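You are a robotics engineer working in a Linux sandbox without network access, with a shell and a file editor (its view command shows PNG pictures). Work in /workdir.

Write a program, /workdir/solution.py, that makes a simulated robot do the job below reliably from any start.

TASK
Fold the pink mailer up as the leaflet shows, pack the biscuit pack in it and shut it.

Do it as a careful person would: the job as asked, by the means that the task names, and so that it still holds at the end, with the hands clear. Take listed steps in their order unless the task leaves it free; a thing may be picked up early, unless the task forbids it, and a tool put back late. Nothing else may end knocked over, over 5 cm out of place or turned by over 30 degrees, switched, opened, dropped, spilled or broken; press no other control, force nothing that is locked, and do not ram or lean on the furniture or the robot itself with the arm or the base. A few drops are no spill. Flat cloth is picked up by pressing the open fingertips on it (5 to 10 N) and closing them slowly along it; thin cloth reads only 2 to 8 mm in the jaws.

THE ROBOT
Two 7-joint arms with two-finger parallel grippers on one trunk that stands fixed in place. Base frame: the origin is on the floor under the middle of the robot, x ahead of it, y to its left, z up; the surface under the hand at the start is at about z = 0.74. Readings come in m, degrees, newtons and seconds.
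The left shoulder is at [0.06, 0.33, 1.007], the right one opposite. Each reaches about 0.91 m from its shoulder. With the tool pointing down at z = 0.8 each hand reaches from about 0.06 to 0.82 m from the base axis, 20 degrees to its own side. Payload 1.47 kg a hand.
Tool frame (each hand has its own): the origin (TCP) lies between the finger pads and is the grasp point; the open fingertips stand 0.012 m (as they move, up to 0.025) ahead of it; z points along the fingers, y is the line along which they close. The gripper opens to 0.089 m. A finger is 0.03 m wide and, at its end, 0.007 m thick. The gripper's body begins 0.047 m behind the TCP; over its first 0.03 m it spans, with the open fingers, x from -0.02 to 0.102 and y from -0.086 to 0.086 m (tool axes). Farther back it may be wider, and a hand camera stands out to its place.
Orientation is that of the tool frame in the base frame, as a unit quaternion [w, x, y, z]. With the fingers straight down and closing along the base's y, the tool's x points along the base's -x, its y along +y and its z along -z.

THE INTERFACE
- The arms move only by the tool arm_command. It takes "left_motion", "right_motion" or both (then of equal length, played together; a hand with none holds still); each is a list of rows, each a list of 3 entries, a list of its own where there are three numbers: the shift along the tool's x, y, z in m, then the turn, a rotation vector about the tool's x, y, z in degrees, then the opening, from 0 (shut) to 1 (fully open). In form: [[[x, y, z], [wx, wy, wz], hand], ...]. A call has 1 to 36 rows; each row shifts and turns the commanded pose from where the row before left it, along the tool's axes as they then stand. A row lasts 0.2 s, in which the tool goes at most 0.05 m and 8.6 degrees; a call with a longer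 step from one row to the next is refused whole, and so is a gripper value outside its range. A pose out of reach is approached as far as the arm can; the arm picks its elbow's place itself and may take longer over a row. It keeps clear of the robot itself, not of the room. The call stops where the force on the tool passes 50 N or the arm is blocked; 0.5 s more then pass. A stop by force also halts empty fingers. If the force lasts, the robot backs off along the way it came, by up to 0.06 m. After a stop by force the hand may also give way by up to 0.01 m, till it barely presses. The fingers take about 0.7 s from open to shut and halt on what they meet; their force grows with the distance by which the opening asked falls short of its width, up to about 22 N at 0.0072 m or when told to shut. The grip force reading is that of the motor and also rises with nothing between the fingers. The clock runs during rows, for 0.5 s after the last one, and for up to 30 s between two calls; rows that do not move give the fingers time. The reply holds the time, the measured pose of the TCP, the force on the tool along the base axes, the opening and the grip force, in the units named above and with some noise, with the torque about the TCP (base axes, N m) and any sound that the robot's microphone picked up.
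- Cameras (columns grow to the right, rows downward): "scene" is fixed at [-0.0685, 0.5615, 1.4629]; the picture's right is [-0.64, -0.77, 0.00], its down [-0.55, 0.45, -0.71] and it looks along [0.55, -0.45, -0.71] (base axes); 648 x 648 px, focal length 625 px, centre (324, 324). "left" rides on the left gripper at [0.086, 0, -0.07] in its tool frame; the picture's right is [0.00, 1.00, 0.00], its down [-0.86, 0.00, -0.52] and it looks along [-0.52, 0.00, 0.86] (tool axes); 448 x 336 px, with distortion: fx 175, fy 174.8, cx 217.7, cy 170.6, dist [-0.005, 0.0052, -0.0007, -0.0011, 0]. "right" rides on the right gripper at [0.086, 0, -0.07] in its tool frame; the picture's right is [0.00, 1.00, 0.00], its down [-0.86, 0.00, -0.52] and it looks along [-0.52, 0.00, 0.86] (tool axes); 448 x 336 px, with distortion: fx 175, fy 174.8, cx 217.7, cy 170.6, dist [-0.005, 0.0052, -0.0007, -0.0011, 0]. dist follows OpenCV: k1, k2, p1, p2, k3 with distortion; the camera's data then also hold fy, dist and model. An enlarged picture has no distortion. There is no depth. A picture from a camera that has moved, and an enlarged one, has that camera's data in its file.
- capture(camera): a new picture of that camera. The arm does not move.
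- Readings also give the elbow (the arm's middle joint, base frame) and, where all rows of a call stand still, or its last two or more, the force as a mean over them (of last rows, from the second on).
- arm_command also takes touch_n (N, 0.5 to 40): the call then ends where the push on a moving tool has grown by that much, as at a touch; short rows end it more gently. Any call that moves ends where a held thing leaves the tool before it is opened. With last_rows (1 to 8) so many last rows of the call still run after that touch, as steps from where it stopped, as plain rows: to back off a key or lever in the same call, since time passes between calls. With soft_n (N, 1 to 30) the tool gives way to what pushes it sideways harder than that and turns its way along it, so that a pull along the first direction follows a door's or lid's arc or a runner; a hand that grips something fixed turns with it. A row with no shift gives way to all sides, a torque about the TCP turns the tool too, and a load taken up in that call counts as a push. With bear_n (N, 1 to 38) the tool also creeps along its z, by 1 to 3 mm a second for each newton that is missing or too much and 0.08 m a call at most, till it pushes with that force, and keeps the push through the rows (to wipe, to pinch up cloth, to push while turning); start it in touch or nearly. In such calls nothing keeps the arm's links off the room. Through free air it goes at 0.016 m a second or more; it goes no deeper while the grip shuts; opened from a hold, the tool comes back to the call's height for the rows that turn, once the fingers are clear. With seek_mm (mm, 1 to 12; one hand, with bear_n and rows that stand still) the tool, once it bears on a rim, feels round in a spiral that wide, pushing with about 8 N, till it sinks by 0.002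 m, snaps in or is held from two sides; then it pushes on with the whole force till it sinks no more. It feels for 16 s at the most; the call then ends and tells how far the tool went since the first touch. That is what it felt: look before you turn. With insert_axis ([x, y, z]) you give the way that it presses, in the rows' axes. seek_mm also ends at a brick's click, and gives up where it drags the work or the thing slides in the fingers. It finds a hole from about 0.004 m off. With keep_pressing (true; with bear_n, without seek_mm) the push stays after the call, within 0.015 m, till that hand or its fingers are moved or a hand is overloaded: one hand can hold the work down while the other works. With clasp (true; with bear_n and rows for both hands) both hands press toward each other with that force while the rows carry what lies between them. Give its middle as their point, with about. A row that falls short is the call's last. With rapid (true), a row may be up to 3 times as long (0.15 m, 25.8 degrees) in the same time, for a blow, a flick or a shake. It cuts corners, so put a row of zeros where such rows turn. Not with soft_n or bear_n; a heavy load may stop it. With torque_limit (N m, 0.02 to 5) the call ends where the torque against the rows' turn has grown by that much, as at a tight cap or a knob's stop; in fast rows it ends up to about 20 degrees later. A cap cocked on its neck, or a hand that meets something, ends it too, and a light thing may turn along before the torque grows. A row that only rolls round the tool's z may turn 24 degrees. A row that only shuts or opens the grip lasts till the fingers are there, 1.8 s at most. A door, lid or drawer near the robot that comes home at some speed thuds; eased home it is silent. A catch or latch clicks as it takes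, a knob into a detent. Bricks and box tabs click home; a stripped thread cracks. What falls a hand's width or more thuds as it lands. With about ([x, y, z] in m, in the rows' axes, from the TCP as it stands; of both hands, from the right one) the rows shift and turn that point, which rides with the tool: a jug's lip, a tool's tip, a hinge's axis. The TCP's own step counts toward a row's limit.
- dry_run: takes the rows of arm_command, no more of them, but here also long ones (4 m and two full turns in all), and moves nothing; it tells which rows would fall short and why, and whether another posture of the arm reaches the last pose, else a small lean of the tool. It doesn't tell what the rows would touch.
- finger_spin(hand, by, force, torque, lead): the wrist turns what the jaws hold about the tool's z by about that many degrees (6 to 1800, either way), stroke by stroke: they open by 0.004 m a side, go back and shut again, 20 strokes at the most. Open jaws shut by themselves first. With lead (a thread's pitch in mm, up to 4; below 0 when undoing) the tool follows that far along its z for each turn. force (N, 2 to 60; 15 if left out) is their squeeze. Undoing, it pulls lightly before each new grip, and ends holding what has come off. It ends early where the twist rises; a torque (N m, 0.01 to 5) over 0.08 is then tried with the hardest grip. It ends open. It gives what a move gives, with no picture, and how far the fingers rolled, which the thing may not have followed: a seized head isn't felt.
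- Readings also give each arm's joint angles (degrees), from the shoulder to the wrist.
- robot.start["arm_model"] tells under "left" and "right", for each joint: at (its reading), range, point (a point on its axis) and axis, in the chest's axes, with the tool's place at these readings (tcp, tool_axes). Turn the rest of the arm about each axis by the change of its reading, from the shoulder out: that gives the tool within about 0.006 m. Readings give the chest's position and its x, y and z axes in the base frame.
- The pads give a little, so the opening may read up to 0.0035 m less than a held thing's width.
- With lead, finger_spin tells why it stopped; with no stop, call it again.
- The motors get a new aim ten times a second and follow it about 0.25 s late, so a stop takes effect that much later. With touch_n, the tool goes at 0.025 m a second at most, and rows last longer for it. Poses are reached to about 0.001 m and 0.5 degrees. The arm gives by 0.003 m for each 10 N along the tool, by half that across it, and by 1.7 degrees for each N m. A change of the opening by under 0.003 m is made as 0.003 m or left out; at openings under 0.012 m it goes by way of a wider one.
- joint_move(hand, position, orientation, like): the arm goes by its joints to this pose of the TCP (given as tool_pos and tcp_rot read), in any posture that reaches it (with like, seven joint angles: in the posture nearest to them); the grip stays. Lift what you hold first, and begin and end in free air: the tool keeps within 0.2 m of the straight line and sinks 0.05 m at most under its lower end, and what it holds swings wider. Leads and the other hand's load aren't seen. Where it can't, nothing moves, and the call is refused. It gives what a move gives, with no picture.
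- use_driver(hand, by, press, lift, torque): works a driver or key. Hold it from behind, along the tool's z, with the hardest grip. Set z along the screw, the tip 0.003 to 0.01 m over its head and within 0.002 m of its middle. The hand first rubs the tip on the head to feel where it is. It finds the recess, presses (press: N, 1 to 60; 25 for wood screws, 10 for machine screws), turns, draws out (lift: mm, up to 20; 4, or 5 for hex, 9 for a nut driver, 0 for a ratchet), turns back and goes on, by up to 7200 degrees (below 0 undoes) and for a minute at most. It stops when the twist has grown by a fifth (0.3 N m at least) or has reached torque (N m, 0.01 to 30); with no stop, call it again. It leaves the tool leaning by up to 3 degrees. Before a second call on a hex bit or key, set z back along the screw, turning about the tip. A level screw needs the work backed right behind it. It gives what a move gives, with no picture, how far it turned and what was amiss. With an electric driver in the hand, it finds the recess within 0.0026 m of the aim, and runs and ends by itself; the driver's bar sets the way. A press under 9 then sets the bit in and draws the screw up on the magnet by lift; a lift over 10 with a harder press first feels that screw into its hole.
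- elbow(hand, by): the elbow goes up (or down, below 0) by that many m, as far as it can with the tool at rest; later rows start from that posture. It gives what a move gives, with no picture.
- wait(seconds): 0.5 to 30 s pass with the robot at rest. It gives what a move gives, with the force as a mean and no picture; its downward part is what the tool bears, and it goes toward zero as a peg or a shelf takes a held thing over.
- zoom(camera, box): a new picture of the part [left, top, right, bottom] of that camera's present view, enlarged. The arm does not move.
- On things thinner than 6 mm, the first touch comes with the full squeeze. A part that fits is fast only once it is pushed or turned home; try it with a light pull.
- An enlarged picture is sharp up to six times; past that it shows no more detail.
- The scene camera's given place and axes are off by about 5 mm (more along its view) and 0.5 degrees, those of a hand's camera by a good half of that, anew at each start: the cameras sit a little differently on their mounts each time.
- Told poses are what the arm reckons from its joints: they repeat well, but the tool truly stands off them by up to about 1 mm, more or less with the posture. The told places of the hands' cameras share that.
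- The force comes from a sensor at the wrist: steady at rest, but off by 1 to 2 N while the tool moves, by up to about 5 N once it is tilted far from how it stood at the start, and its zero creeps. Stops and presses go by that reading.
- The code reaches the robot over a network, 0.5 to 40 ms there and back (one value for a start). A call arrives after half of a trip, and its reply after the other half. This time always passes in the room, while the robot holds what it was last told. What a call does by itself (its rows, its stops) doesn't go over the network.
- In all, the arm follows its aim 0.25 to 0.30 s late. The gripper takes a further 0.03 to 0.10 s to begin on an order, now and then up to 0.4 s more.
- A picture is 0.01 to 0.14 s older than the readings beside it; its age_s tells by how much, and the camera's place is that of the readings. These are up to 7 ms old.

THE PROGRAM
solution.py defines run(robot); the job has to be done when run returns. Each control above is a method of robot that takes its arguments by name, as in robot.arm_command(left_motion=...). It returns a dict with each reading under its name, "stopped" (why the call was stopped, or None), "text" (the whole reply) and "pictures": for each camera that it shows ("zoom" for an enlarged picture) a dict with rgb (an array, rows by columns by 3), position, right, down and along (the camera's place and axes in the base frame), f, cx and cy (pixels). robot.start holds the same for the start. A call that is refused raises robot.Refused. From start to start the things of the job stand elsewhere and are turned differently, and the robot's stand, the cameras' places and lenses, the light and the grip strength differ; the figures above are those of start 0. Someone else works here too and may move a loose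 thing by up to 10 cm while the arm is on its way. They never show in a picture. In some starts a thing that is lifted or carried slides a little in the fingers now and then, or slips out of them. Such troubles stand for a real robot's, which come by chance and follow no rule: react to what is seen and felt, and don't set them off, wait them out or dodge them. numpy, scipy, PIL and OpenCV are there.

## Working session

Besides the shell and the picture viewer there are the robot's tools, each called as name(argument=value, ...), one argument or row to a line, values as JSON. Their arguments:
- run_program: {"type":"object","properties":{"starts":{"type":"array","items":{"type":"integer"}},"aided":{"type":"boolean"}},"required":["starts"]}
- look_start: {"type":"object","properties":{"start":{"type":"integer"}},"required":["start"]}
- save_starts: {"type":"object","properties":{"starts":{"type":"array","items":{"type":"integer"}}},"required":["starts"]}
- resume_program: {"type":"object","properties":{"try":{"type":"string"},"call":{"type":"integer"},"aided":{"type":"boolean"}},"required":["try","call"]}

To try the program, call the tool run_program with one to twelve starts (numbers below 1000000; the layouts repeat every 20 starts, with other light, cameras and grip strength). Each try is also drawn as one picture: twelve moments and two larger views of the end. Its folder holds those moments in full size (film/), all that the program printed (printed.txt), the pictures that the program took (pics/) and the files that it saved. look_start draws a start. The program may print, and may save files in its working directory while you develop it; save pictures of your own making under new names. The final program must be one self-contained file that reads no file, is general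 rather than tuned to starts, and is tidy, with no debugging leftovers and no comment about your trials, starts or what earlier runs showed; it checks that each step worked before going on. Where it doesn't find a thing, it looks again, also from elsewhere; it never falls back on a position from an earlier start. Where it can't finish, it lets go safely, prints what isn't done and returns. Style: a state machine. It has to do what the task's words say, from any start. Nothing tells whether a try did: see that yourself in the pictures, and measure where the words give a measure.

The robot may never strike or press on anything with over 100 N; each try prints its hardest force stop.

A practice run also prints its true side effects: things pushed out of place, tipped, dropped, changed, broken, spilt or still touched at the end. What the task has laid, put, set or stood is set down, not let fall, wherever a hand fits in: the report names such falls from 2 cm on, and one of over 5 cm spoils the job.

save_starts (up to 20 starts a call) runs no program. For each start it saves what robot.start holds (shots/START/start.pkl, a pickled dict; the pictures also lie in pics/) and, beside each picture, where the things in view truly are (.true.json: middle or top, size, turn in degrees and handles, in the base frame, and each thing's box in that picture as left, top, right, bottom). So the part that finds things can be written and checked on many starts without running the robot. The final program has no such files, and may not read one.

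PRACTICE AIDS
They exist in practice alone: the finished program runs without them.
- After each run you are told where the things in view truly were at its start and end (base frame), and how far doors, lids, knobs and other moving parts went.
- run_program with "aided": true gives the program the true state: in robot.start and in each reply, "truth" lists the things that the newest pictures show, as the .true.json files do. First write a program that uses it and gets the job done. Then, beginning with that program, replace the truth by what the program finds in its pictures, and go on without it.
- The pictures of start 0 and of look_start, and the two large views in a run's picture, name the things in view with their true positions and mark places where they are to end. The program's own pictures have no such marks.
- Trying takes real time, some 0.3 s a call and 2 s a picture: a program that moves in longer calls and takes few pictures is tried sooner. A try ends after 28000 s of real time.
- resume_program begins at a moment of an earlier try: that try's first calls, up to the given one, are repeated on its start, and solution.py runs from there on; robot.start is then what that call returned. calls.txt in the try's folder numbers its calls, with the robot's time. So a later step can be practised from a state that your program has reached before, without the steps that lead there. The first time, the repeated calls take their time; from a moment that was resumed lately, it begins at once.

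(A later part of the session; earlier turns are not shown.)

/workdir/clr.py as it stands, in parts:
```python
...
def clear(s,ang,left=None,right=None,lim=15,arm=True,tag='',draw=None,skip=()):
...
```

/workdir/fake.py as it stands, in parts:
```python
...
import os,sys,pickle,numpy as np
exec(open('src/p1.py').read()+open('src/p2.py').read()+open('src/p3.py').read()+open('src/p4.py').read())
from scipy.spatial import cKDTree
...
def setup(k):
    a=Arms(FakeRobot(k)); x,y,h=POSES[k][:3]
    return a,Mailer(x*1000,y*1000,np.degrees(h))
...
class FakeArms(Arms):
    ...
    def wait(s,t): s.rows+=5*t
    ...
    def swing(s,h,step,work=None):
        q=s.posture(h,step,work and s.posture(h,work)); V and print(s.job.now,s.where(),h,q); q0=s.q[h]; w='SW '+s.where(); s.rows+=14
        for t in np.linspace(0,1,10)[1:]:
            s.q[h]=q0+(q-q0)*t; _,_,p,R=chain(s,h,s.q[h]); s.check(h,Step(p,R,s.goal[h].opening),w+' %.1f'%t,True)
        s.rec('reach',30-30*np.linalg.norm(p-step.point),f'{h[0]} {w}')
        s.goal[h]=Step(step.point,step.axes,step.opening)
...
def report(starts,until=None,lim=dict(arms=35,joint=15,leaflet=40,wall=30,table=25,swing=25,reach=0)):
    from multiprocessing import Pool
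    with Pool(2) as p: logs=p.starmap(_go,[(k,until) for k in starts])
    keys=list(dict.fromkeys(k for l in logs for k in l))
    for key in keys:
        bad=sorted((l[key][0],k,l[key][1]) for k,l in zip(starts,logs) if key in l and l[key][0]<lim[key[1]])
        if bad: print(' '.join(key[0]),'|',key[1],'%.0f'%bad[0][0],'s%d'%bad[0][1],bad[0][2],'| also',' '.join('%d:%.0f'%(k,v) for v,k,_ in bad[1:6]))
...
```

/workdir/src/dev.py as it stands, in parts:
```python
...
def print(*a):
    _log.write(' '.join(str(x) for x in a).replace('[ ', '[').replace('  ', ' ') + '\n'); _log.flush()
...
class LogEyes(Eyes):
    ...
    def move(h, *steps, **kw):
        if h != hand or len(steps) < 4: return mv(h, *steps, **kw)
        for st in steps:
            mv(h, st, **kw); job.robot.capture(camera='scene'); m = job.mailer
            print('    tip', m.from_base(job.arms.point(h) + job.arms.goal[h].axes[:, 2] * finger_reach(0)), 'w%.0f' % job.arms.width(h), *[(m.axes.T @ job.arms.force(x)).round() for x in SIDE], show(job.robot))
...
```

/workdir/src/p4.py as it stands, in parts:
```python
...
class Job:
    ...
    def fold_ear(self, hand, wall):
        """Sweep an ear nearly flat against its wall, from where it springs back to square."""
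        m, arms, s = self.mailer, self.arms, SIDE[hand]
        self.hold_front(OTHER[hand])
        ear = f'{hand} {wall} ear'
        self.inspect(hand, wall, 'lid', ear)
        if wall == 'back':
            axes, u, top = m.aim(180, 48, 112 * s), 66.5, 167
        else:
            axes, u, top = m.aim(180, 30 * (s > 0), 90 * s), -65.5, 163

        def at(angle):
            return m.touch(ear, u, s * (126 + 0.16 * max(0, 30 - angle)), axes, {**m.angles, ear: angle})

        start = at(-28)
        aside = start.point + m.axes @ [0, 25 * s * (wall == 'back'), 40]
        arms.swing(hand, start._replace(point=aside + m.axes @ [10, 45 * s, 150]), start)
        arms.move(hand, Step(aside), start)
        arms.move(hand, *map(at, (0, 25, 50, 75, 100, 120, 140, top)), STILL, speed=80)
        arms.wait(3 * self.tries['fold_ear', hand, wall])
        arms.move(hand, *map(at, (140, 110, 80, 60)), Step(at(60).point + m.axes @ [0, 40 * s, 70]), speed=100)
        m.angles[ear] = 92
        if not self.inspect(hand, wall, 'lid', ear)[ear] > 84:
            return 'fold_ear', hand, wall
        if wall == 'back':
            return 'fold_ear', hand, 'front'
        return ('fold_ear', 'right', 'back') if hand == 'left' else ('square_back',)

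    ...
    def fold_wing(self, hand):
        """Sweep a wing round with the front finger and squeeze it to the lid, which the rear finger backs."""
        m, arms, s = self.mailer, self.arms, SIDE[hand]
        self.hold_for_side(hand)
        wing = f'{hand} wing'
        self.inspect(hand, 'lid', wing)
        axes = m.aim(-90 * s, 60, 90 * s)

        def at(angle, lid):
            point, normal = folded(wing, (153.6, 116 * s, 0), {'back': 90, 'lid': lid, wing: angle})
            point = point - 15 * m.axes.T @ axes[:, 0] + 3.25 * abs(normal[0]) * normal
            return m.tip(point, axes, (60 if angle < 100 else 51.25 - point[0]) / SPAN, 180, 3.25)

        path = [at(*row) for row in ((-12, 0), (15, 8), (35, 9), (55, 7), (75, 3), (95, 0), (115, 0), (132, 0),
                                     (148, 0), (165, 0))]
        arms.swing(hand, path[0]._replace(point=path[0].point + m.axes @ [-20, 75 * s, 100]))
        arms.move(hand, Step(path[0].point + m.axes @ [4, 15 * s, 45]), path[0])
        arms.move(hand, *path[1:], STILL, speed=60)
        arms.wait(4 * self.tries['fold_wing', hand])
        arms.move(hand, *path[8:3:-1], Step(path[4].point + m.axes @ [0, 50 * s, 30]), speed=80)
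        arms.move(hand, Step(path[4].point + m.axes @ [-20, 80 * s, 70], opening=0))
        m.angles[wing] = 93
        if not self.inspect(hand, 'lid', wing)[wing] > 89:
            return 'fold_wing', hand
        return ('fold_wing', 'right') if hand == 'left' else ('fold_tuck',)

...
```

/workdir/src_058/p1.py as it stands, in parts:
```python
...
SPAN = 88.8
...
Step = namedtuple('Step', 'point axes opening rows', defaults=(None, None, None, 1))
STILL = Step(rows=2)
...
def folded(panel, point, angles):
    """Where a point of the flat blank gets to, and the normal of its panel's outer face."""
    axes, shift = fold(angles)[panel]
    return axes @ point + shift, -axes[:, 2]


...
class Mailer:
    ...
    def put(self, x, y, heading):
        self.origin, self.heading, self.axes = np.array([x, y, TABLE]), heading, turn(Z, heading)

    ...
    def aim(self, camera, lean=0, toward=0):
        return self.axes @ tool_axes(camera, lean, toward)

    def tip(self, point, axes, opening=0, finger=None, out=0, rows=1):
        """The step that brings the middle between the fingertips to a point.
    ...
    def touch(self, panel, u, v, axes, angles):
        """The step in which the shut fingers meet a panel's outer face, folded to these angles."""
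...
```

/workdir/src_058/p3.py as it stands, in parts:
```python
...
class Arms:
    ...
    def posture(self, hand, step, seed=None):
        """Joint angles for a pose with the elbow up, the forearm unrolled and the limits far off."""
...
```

View /workdir/runs/065_start123/film.png

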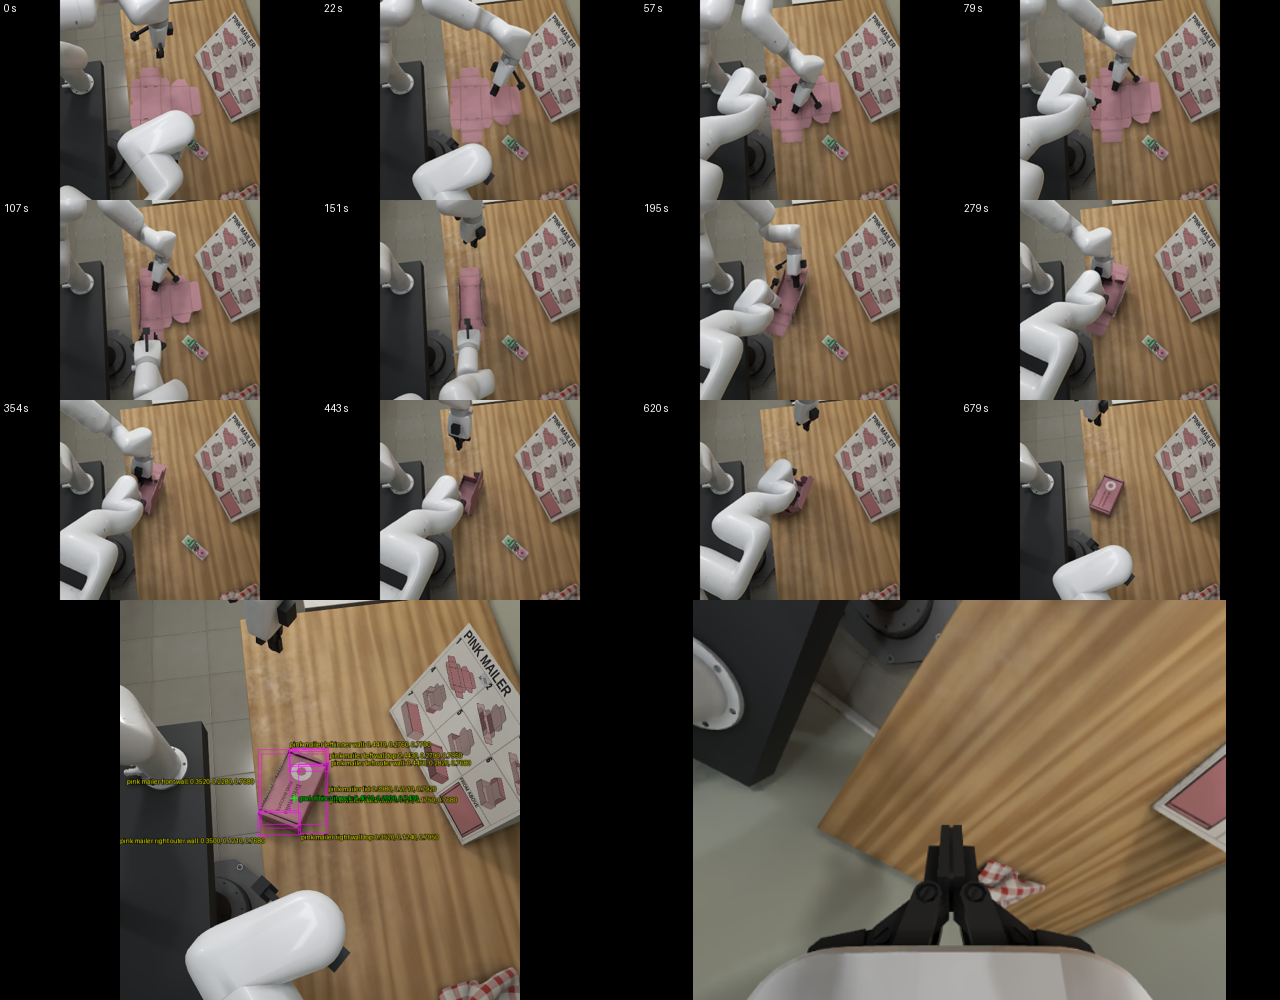

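```bash
cd /workdir; sed -n 120,200p fake.py; cat > t1.py <<'E'
from fake import *
a,m=setup(3); print(a.model['right']['range'])
for x,h in((380,-26),(390,-26),(400,-27),(420,-26),(400,-15)):
  m.put(x,205,h); s=-1
  for lean,toward in((60,-90),(50,-90),(45,-90),(40,-90)):
    axes=m.aim(90,lean,toward)
    def at(angle, lid):
        point, normal = folded('right wing', (153.6, 116 * s, 0), {'back': 90, 'lid': lid, 'right wing': angle})
        point = point - 15 * m.axes.T @ axes[:, 0] + 3.25 * abs(normal[0]) * normal
        return m.tip(point, axes, (60 if angle < 100 else 51.25 - point[0]) / SPAN, 180, 3.25)
    p0=at(-12,0); p4=at(75,3)
    print(x,h,lean,*[a.posture('right',st) for st in (p0._replace(point=p0.point+m.axes@[-20,-75,100]),p0,p4,p4._replace(point=p4.point+m.axes@[-20,-80,70]))])
E
OMP_NUM_THREADS=1 python t1.py
```

```text
    def view(s,*a): pass
    def calibrate(s,*a): pass
    def measure(s,m,hands,creases):
        j=s.job; j.looks[j.now]+=1; n=j.looks[j.now]
        if j.now[0]=='crease_back' and n>1: m.angles['back']=19
        if j.now[0]=='crease_front' and n>1: m.angles['front']=15
        if j.now[0]=='square_back': m.angles['back']=80 if n==1 else 88
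        return dict(m.angles)
    def find_pack(s,camera,floor=TABLE,near=None):
        import json,glob
        m=s.job.mailer
        if floor!=TABLE: return Pack(m.origin,m.heading+90,1)
        for f in glob.glob(f'shots/{s.k}/pics/*.true.json'):
            t=json.load(open(f)); t=t['things'] if isinstance(t,dict) else t
            for x in t:
                if x['name']=='biscuit pack': return Pack(np.array(x['centre'])*1000,x['yaw'],1)
class FakeJob(Job):
    def __init__(s,k):
        s.robot=FakeRobot(k); s.arms=FakeArms(s.robot); s.eyes=FakeEyes(s,k); s.holding={}; s.tries=Counter(); s.looks=Counter(); s.level=0; s.loose=set(); s.rolled=set()
        x,y,h=POSES[k][:3]; s.m0=Mailer(x*1000,y*1000,np.degrees(h)); s.mailer=Mailer(x*1000,y*1000,np.degrees(h)); s.arms.begin(s,k)
    def pin(s,name):
        s.arms.fake=[0*Z,s.mailer.axes@PINS[name].force]
        Job.pin(s,name); s.arms.fake=[]
    def engage(s,edge,axes,force):
        s.arms.move('right',s.mailer.tip(edge,axes,.5,180)); return .8*force
    def go_all(s,until=None):
        state=('survey',)
        while state and state[0]!=until:
            s.now=state; s.tries[state]+=1
            if s.tries[state]>1: print('repeat',state); break
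            if RECOVER and state[0]!='survey':
                s.now=('back',)+state; s.back_off()
                if s.loose: s.now=('relook',)+state; s.inspect_from_both_sides(); s.back_off()
                s.now=state
            state=getattr(s,state[0])(*state[1:])
        return s.arms.log
def report(starts,until=None,lim=dict(arms=35,joint=15,leaflet=40,wall=30,table=25,swing=25,reach=0)):
    from multiprocessing import Pool
    with Pool(2) as p: logs=p.starmap(_go,[(k,until) for k in starts])
    keys=list(dict.fromkeys(k for l in logs for k in l))
    for key in keys:
        bad=sorted((l[key][0],k,l[key][1]) for k,l in zip(starts,logs) if key in l and l[key][0]<lim[key[1]])
        if bad: print(' '.join(key[0]),'|',key[1],'%.0f'%bad[0][0],'s%d'%bad[0][1],bad[0][2],'| also',' '.join('%d:%.0f'%(k,v) for v,k,_ in bad[1:6]))
def _go(k,until): return FakeJob(k).go_all(until)
[[-175.0, 175.0], [-116.0, 118.0], [-175.0, 175.0], [-3.0, 181.0], [-175.0, 175.0], [-95.0, 178.0], [-175.0, 175.0]]
380 -26 60 [ 20.  -3.  -0. 165. -54. -48.  17.] [ 30.  29.   0. 149. -34. -59.   1.] [ 41.  29.   0. 150. -23. -59.   0.] [ 36.   4.  -0. 169. -30. -54.   4.]
380 -26 50 [ 19.  -9.   0. 155. -80. -34.  45.] [ 30.  20.   1. 149. -41. -40.  10.] [ 40.  20.   1. 150. -27. -40.   6.] [ 34.  -7.  -0. 165. -47. -32.  21.]
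380 -26 45 [ 53. -23.  -2. 157.  76.   9. -85.] [ 29.  16.   1. 146. -49. -32.  18.] [ 40.  16.   1. 148. -33. -31.  12.] [ 32.  -9.  -1. 158. -69. -24.  42.]
380 -26 40 [ 51. -24.  -3. 158.  51.  11. -63.] [ 28.  15.   1. 141. -67. -23.  37.] [ 37.  14.   2. 144. -47. -21.  25.] [ 64. -16.  -3. 156.  71.   1. -73.]
390 -26 60 [ 19.  -1.  -0. 163. -56. -48.  18.] [ 29.  30.   0. 148. -36. -58.   2.] [ 40.  30.   0. 148. -25. -58.   1.] [ 34.   5.  -0. 167. -32. -53.   5.]
390 -26 50 [ 18.  -7.   0. 154. -81. -34.  46.] [ 28.  21.   1. 147. -43. -40.  11.] [ 39.  20.   1. 148. -30. -40.   7.] [ 32.  -5.  -0. 163. -49. -33.  22.]
390 -26 45 [ 51. -22.  -2. 155.  76.  10. -87.] [ 28.  17.   1. 144. -52. -31.  20.] [ 38.  17.   1. 146. -36. -30.  14.] [ 30.  -7.  -0. 156. -71. -25.  43.]
390 -26 40 [ 50. -22.  -3. 156.  53.  12. -65.] [ 27.  16.   1. 138. -71. -23.  40.] [ 35.  15.   2. 142. -52. -21.  28.] [ 62. -15.  -2. 155.  72.   2. -76.]
400 -27 60 [ 19.  -1.  -0. 162. -54. -48.  17.] [ 29.  30.   0. 147. -35. -57.   2.] [ 39.  30.   0. 148. -24. -58.   1.] [ 35.   5.  -0. 166. -31. -53.   5.]
400 -27 50 [ 18.  -7.   0. 153. -80. -33.  45.] [ 28.  21.   1. 146. -42. -39.  11.] [ 39.  21.   1. 147. -29. -39.   7.] [ 32.  -5.  -0. 162. -48. -32.  22.]
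400 -27 45 [ 51. -20.  -2. 154.  77.  10. -88.] [ 27.  18.   1. 143. -51. -31.  21.] [ 38.  17.   1. 145. -35. -30.  14.] [ 30.  -7.  -0. 156. -69. -24.  43.]
400 -27 40 [ 50. -21.  -3. 155.  53.  12. -65.] [ 26.  17.   1. 137. -71. -23.  41.] [ 35.  15.   2. 141. -51. -21.  29.] [ 61. -14.  -2. 154.  73.   2. -76.]
420 -26 60 [ 16.   3.   0. 157. -60. -48.  20.] [ 26.  32.   0. 142. -40. -55.   5.] [ 35.  31.   0. 144. -30. -55.   3.] [ 29.   8.   0. 162. -39. -52.   7.]
420 -26 50 [ 16.  -2.   0. 147. -84. -35.  47.] [ 25.  24.   1. 140. -50. -38.  16.] [ 35.  23.   1. 143. -36. -38.  11.] [ 28.  -1.  -0. 157. -56. -33.  26.]
420 -26 45 [ 46. -17.  -1. 151.  77.  14. -91.] [ 24.  21.   1. 137. -61. -30.  27.] [ 33.  20.   1. 140. -45. -29.  19.] [ 27.  -2.  -0. 150. -77. -26.  47.]
420 -26 40 [ 45. -17.  -2. 151.  57.  15. -72.] [ 25.  20.  -0. 129. -84. -24.  52.] [ 31.  19.   2. 134. -67. -20.  40.] [ 56. -12.  -1. 150.  74.   6. -81.]
400 -15 60 [ 11.  13.  -0. 141. -82. -52.  30.] [ 20.  36.  -0. 130. -63. -53.  15.] [ 28.  34.   0. 135. -52. -53.   9.] [ 18.  14.   0. 150. -66. -53.  16.]
400 -15 50 [  34.  -12.   -1.  145.   82.   31. -111.] [ 21.  30.  -0. 126. -77. -40.  31.] [ 28.  27.   0. 133. -64. -38.  23.] [ 19.   8.  -0. 144. -84. -40.  38.]
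400 -15 45 [  35.  -12.   -1.  144.   71.   29. -100.] [ 23.  28.  -1. 121. -89. -35.  46.] [ 28.  25.   0. 128. -77. -32.  38.] [  45.  -10.   -1.  148.   85.   21. -107.]
400 -15 40 [ 36. -12.  -1. 143.  59.  28. -88.] [  41.   14.    1.  129.   83.   21. -110.] [  48.   14.    1.  129.   90.   16. -110.] [ 46. -10.  -1. 147.  70.  20. -92.]
```

```bash
cd /workdir; ./B 'RESUME="/workdir/runs/065_start149/s104.pkl"' 'STOP_AT=lambda s,j:j.tries[s]>1 or s!=("fold_ear","right","back")' 'HOOK=lambda job: stepwise(job,"right")'; grep -h -A3 'fold_ear right back' runs/06[05]_start1*/log.txt | grep RBE | cut -c1-100
```

```text
 look 119 399 205 -26 e[0.8 -2.2 -0.9] 1557/220 B=78-0 L=1+0 RBE=-17-1
 look 126 399 205 -26 e[0.9 -2. -0.9] 1524/299 B=77-0 L=1-0 RBE=94+3
 look 114 388 205 -26 e[-0. -1.1 -0.1] 1645/409 B=78-0 L=1+0 RBE=-18+0
 look 121 389 205 -26 e[-1.2 -1.9 -0.1] 1687/413 B=77-0 L=0-0 RBE=93+2
 look 117 389 205 -26 e[0.5 -1.6 0.5] 1664/273 B=78-0 L=1+0 RBE=-16-1
 look 124 389 205 -26 e[-0. -1.4 0.5] 1701/283 B=77-0 L=1-0 RBE=94+2
 look 116 389 206 -25 e[-0.6 -1. -0.1] 1664/220 B=78-0 L=1-0 RBE=-18+0
 look 123 389 206 -25 e[-0.6 -0.3 -0.2] 1690/232 B=77+0 L=0-0 RBE=94+2
 look 114 390 204 -27 e[-0.7 -0.8 -0.2] 1658/289 B=80-0 L=-0+0 RBE=-22-1
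 look 121 390 205 -26 e[-0.3 -1.6 -0.9] 1695/266 B=82-0 L=-0-0 RBE=-22-0
 look 122 390 205 -26 e[-0.3 -1.5 -0.9] 1701/271 B=82-0 L=-0-0 RBE=-22-0
 look 129 390 205 -26 e[-0.6 -1.6 -0.9] 1713/277 B=82-0 L=-1+0 RBE=-23-1
 look 130 390 205 -26 e[-0.5 -1.5 -0.9] 1700/272 B=82-0 L=-1-0 RBE=-23-1
 look 137 390 204 -26 e[-1. -0.5 -0.9] 1719/263 B=82-0 L=-1-0 RBE=-24-1
 look 138 390 204 -26 e[-0.9 -0.4 -0.9] 1723/268 B=82-1 L=-1+0 RBE=-24-1
 look 145 390 204 -26 e[-0.6 -0.5 -0.9] 1734/256 B=82-1 L=-1+0 RBE=-24-1
 look 146 390 204 -26 e[-0.7 -0.6 -0.9] 1713/270 B=82-0 L=-1-0 RBE=-24-1
 look 153 390 204 -26 e[-0.5 -0.6 -0.9] 1702/274 B=82-0 L=-1-0 RBE=-24-1
 look 154 390 204 -26 e[-0.5 -0.6 -0.9] 1754/261 B=82-0 L=-1-0 RBE=-24-1
 look 161 390 204 -26 e[-0.7 -0.9 -0.9] 1748/261 B=82-1 L=-1+0 RBE=-25-1
 look 117 389 205 -26 e[1.3 -1. -0. ] 1610/300 B=78-0 L=1-0 RBE=-18-1
 look 124 389 205 -26 e[1.3 -1.1 -0. ] 1614/349 B=78+0 L=1-0 RBE=95+3
```

resume_program(
  try="065_start149",
  call=104,
  aided=true,
)

```text
start 149: the program ran to its end; ended at 268 s after 43 calls; force stops 0; side effects: mailer front is still touched; picture: runs/066_start149/film.png
truly, at the start (base frame, m): pink mailer middle [0.309, 0.113, 0.741], turned -87.0 degrees; biscuit pack middle [0.44, -0.208, 0.75], turned -22.0 degrees; pink mailer inside top [0.313, 0.114, 0.743], turned -87.0 degrees; pink mailer right back ear middle [0.393, 0.005, 0.741], turned to 0.0 degrees (shut 90.0, open 0.0); pink mailer right lid wing middle [0.472, 0.021, 0.741], turned to 0.0 degrees (shut 90.0, open 0.0); pink mailer right inner wall middle [0.319, -0.065, 0.741], turned to 0.0 degrees (shut 90.0, open 0.0); pink mailer right wall top middle [0.317, -0.036, 0.741], turned to 0.0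 degrees (shut 90.0, open 0.0); pink mailer left lid wing middle [0.461, 0.223, 0.741], turned to 0.0 degrees (shut 90.0, open 0.0); pink mailer right outer wall middle [0.316, -0.006, 0.741], turned to -0.0 degrees (shut 90.0, open 0.0); pink mailer left back ear middle [0.381, 0.23, 0.741], turned to 0.0 degrees (shut 90.0, open 0.0); pink mailer lid middle [0.466, 0.122, 0.741], turned to -0.0 degrees (shut 90.0, open 0.0); pink mailer back wall middle [0.388, 0.118, 0.741], turned to -0.0 degrees (shut 90.0, open 0.0); pink mailer tuck flap middle [0.539, 0.125, 0.741], turned to -0.0 degrees (shut 90.0, open 0.0); pink mailer right front ear middle [0.238, -0.003, 0.741], turned to -0.0 degrees (shut 90.0, open 0.0); pink mailer left inner wall middle [0.3, 0.292, 0.741], turned to 0.0 degrees (shut 90.0, open 0.0); pink mailer left wall top middle [0.302, 0.263, 0.741], turned to 0.0 degrees (shut 90.0, open 0.0)
truly, at the end (base frame, m): pink mailer middle [0.389, 0.204, 0.742], turned -116.0 degrees; biscuit pack middle [0.44, -0.208, 0.75], turned -22.0 degrees; pink mailer inside top [0.393, 0.202, 0.743], turned -116.0 degrees; pink mailer left front ear middle [0.402, 0.297, 0.767], turned to 92.6 degrees (shut 90.0, open 0.0); pink mailer front wall middle [0.342, 0.227, 0.768], turned to 89.9 degrees (shut 90.0, open 0.0); pink mailer left back ear middle [0.459, 0.269, 0.77], turned to 92.3 degrees (shut 90.0, open 0.0); pink mailer left outer wall middle [0.443, 0.312, 0.742], turned to 0.2 degrees (shut 90.0, open 0.0); pink mailer left wall top middle [0.456, 0.338, 0.742], turned to -0.0 degrees (shut 90.0, open 0.0); pink mailer back wall middle [0.44, 0.179, 0.768], turned to 82.3 degrees (shut 90.0, open 0.0); pink mailer left lid wing middle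 [0.495, 0.265, 0.845], turned to 0.0 degrees (shut 90.0, open 0.0); pink mailer left inner wall middle [0.469, 0.365, 0.742], turned to -0.0 degrees (shut 90.0, open 0.0); pink mailer lid middle [0.45, 0.174, 0.844], turned to -0.3 degrees (shut 90.0, open 0.0); pink mailer right lid wing middle [0.405, 0.084, 0.845], turned to 0.3 degrees (shut 90.0, open 0.0); pink mailer right front ear middle [0.289, 0.129, 0.767], turned to -10.6 degrees (shut 90.0, open 0.0); pink mailer tuck flap middle [0.459, 0.17, 0.917], turned to 1.2 degrees (shut 90.0, open 0.0); pink mailer right outer wall middle [0.336, 0.097, 0.742], turned to 0.1 degrees (shut 90.0, open 0.0)
truly, parts that move: pink mailer right back ear turns from 90 (shut) to 0 (open) degrees: 0 at the start, -47.9 to 0.6 on the way, -22.4 at the end; pink mailer right lid wing turns from 90 (shut) to 0 (open) degrees: 0 at the start, 0 to 0.3 on the way, 0.3 at the end; pink mailer right inner wall turns from 90 (shut) to 0 (open) degrees: 0 at the start, 0 to 0 on the way, 0 at the end; pink mailer right wall top turns from 90 (shut) to 0 (open) degrees: 0 at the start, 0 to 1.4 on the way, 1.2 at the end; pink mailer left lid wing turns from 90 (shut) to 0 (open) degrees: 0 at the start, 0 to 0 on the way, 0 at the end; pink mailer right outer wall turns from 90 (shut) to 0 (open) degrees: -0 at the start, -0.2 to 4.6 on the way, 0.1 at the end; pink mailer left back ear turns from 90 (shut) to 0 (open) degrees: 0 at the start, -47.9 to 160.6 on the way, 92.3 at the end; pink mailer lid turns from 90 (shut) to 0 (open) degrees: -0 at the start, -0.3 to 1.1 on the way, -0.3 at the end
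```

```bash
cd /workdir; cat runs/066_start149/log.txt | cut -c1-160; ls runs/066_start149/v*.pkl | head -30 | tr '\n' ' '; cat pv.py
```

```text
== fold_ear right back call 104 t=223
 look 112 390 204 -26 e[-0.4 -1.3 -0.6] 2351/717 
 look 114 389 204 -26 e[0.1 -0.5 -0.8] 1691/288 B=80-0 L=-0+0 RBE=-22-0
  tip [ 70.7 -131.3  13. ] w0 [-1. 1. -0.] [0. -2. 0.] 390 204 -26 t0 B=82 F=90 LBE=92 LFE=93 RBE=-33 RFE=-11
  tip [ 55.3 -131.2  15.8] w0 [0. -0. -0.] [-0. -0. -0.] 389 204 -26 t0 RBE=-22
  tip [ 37.3 -125.8  18.4] w0 [0. -1. -0.] [0. 0. 0.] 389 204 -26 t0 
  tip [ 23.4 -110.5  21.1] w0 [0. -0. -0.] [-0. 0. -0.] 389 204 -26 t0 
  tip [18.7 -90.7 21.5] w0 [0. -1. -0.] [0. -0. -1.] 389 204 -26 t0 
  tip [19.2 -81.  22.2] w0 [-0. -0. -0.] [-0. -0. -0.] 389 204 -26 t0 
  tip [22.9 -70.6 20.9] w0 [0. -1. -0.] [-0. -0. 0.] 389 204 -26 t0 
  tip [33.6 -58.  19.1] w0 [-0. -0. -0.] [-0. -0. -0.] 389 204 -26 t0 
  tip [33.4 -58.  19.4] w0 [0. -1. -0.] [-0. 0. -0.] 389 204 -26 t0 
  tip [23. -70.  20.9] w0 [-0. -0. -0.] [-0. -0. -0.] 389 204 -26 t0 
  tip [18.4 -85.9 22.2] w0 [0. -1. -0.] [-0. -0. -0.] 389 204 -26 t0 
  tip [ 22. -106.7  21.6] w0 [-0. -0. 0.] [-0. -0. -0.] 389 204 -26 t0 
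  tip [ 31.3 -120.1  19.7] w0 [-0. -1. -0.] [-0. 0. -0.] 389 204 -26 t0 
  tip [ 30.9 -160.9  89.7] w0 [0. -0. -0.] [-0. 0. 0.] 389 204 -26 t0 
 look 147 389 204 -26 e[0. -0.7 -0.9] 1707/277 B=82-0 L=-0+0 RBE=-22-1
== fold_ear right back call 147 t=268
end t=268 389 204 -26 t0 
runs/066_start149/v111.pkl runs/066_start149/v112.pkl runs/066_start149/v114.pkl runs/066_start149/v118.pkl runs/066_start149/v120.pkl runs/066_start149/v122.pkl runs/066_start149/v124.pkl runs/066_start149/v126.pkl runs/066_start149/v128.pkl runs/066_start149/v130.pkl runs/066_start149/v132.pkl runs/066_start149/v134.pkl runs/066_start149/v137.pkl runs/066_start149/v139.pkl runs/066_start149/v141.pkl runs/066_start149/v143.pkl runs/066_start149/v145.pkl runs/066_start149/v147.pkl """pv.py cols width run/vNNN.pkl ... -> v/a.png (with the true model drawn if -t)"""
import sys,pickle,numpy as np,cv2
a=sys.argv[1:]; cols,w=int(a[0]),int(a[1]); ims=[]
for f in a[2:]:
    d=pickle.load(open(f,'rb')); im=d['pic']['rgb'][:,:,::-1].copy()
    im=cv2.resize(im,(w,w*3//4),interpolation=cv2.INTER_AREA); cv2.putText(im,f.split('/')[-1][:-4]+' '+d['cam'][0]+' '+' '.join(d['state']),(4,16),0,.5,(0,255,255),1); ims.append(im)
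while len(ims)%cols: ims.append(ims[0]*0)
cv2.imwrite('v/a.png',np.vstack([np.hstack(ims[i:i+cols]) for i in range(0,len(ims),cols)]))
```

```bash
cd /workdir; python - <<'E'
p='src/p4.py'; t=open(p).read()
old=t[t.index("        if wall == 'back':\n            axes, u, top = m.aim(180, 48"):t.index("        arms.move(hand, *map(at, (0, 25, 50, 75, 100, 120, 140, top))")]
new='''        attempt = self.tries['fold_ear', hand, wall]
        if wall == 'back':
            axes, u, top, way_in = m.aim(180, 48, 112 * s), 66.5, 167, np.array([9 + 3 * attempt, 25 * s, 40])
        else:
            axes, u, top, way_in = m.aim(180, 30 * (s > 0), 90 * s), -65.5, 163, np.array([3 - 3 * attempt, 0, 40])

        def at(angle, shift=(0, 0, 0)):
            step = m.touch(ear, u, s * (126 + 0.16 * max(0, 30 - angle)), axes, {**m.angles, ear: angle})
            return step._replace(point=step.point + m.axes @ shift)

        arms.swing(hand, at(-28, way_in + [0, 45 * s, 150]), at(-28))
        arms.move(hand, at(-28, way_in), at(-28, way_in * X))
'''
t=t.replace(old,new)
t=t.replace("arms.wait(3 * self.tries['fold_ear', hand, wall])","arms.wait(3 * attempt)")
t=t.replace("Step(at(60).point + m.axes @ [0, 40 * s, 70]), speed=100)","at(60, (0, 40 * s, 70)), speed=100)")
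old=t[t.index("        arms.swing(hand, path[0]._replace(point=path[0].point + m.axes @ [-20, 75 * s, 100]))"):t.index("        m.angles[wing] = 93")]
new='''        clear = path[0]._replace(point=path[0].point + m.axes @ [10 - 30 * s, 55 * s, 115])
        arms.swing(hand, clear)
        arms.move(hand, Step(path[0].point + m.axes @ [4, 15 * s, 45]), path[0])
        arms.move(hand, *path[1:], STILL, speed=60)
        arms.wait(4 * self.tries['fold_wing', hand])
        arms.move(hand, *path[8:3:-1], Step(path[4].point + m.axes @ [0, 50 * s, 30]), speed=80)
        arms.move(hand, clear._replace(opening=0))
'''
t=t.replace(old,new)
open(p,'w').write(t)
E
cat > t2.py <<'E'
from fake import *
report([0,1,3,8,9,13])
E
cat > t1.py <<'E'
from fake import *
a,m=setup(3)
for x,h in((380,-26),(390,-26),(400,-30),(420,-26)):
    m.put(x,205,h); s=-1
    axes=m.aim(90,60,-90)
    def at(angle, lid):
        point, normal = folded('right wing', (153.6, 116 * s, 0), {'back': 90, 'lid': lid, 'right wing': angle})
        point = point - 15 * m.axes.T @ axes[:, 0] + 3.25 * abs(normal[0]) * normal
        return m.tip(point, axes, (60 if angle < 100 else 51.25 - point[0]) / SPAN, 180, 3.25)
    p0=at(-12,0); p4=at(75,3); c=p0._replace(point=p0.point+m.axes@[40,-55,115])
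    print(x,h,c.point,*[a.posture('right',st) for st in (c,p0,p4,p4._replace(point=p4.point+m.axes@[0,-50,30]))])
E
export OMP_NUM_THREADS=1; python t1.py; time python t2.py
```

```text
380 -26 [418. -30. 955.] [ 12.   4.   0. 151. -68. -47.  27.] [ 30.  29.   0. 149. -34. -59.   1.] [ 41.  29.   0. 150. -23. -59.   0.] [ 36.  19.   0. 160. -28. -59.   0.]
390 -26 [428. -30. 955.] [ 12.   5.   0. 149. -69. -47.  28.] [ 29.  30.   0. 148. -36. -58.   2.] [ 40.  30.   0. 148. -25. -58.   1.] [ 35.  19.   0. 159. -30. -58.   1.]
400 -30 [422. -32. 955.] [ 14.   2.   0. 154. -61. -45.  25.] [ 32.  29.   0. 150. -28. -59.   0.] [ 43.  29.   0. 149. -17. -59.   0.] [ 40.  19.   0. 160. -20. -59.   0.]
420 -26 [458. -30. 955.] [ 11.  10.  -0. 142. -73. -47.  31.] [ 26.  32.   0. 142. -40. -55.   5.] [ 35.  31.   0. 144. -30. -55.   3.] [ 30.  21.   0. 154. -35. -56.   3.]
survey | wall 22 s9 r.arm1 x107 z1369 q[  81.  -21.  -44.  114.  -17.   80. -136.] SW survey:351 0.1 | also 
crease_back | table 23 s0 l pin:98<pin:-609 | also 1:23 3:23 8:23 9:23 13:23
crease_front | arms 28 s0 l.knuckle/r.knuckle lift_edge:260<crease_front:371 | also 3:28 13:28 9:30 8:30 1:31
fold_back | leaflet 35 s13 l.knuckle fold_back:416 | also 
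carry | wall 10 s9 r.arm1 x-1 z1284 q[ 56. -32.  -0. 153.   6.  53. -40.] SW pinch:122<hold_front:142 1.0 | also 8:30
carry | swing 20 s13 r.finger/right wing SW pinch:122<hold_front:142 0.2 | also 0:20 3:22
fold_ear left back | leaflet 29 s13 l.body fold_ear:463 | also 
raise_side right | arms 22 s0 l.box/r.knuckle raise_side:529 | also 1:22 3:22 8:22 9:22 13:22
raise_side left | arms 26 s0 l.knuckle/r.body raise_side:529 | also 1:26 3:26 8:26 9:26 13:26
roll_side left | joint 14 s13 l.q7 roll_and_press:565<roll_side:540 | also 9:14 0:14 8:14 1:14 3:14
fold_wing left | leaflet 22 s13 l.body fold_wing:600 | also 
fold_tuck | arms 34 s9 l.arm3/r.cam fold_tuck:625 | also 13:34 0:34 8:34 1:35 3:35
shut | arms 31 s0 l.knuckle/r.box shut:670 | also 1:31 3:31 8:31 9:31 13:31
real	0m45.418s
user	1m29.697s
sys	0m0.095s
```

```bash
cd /workdir; ./B
```

```text
(no output)
```

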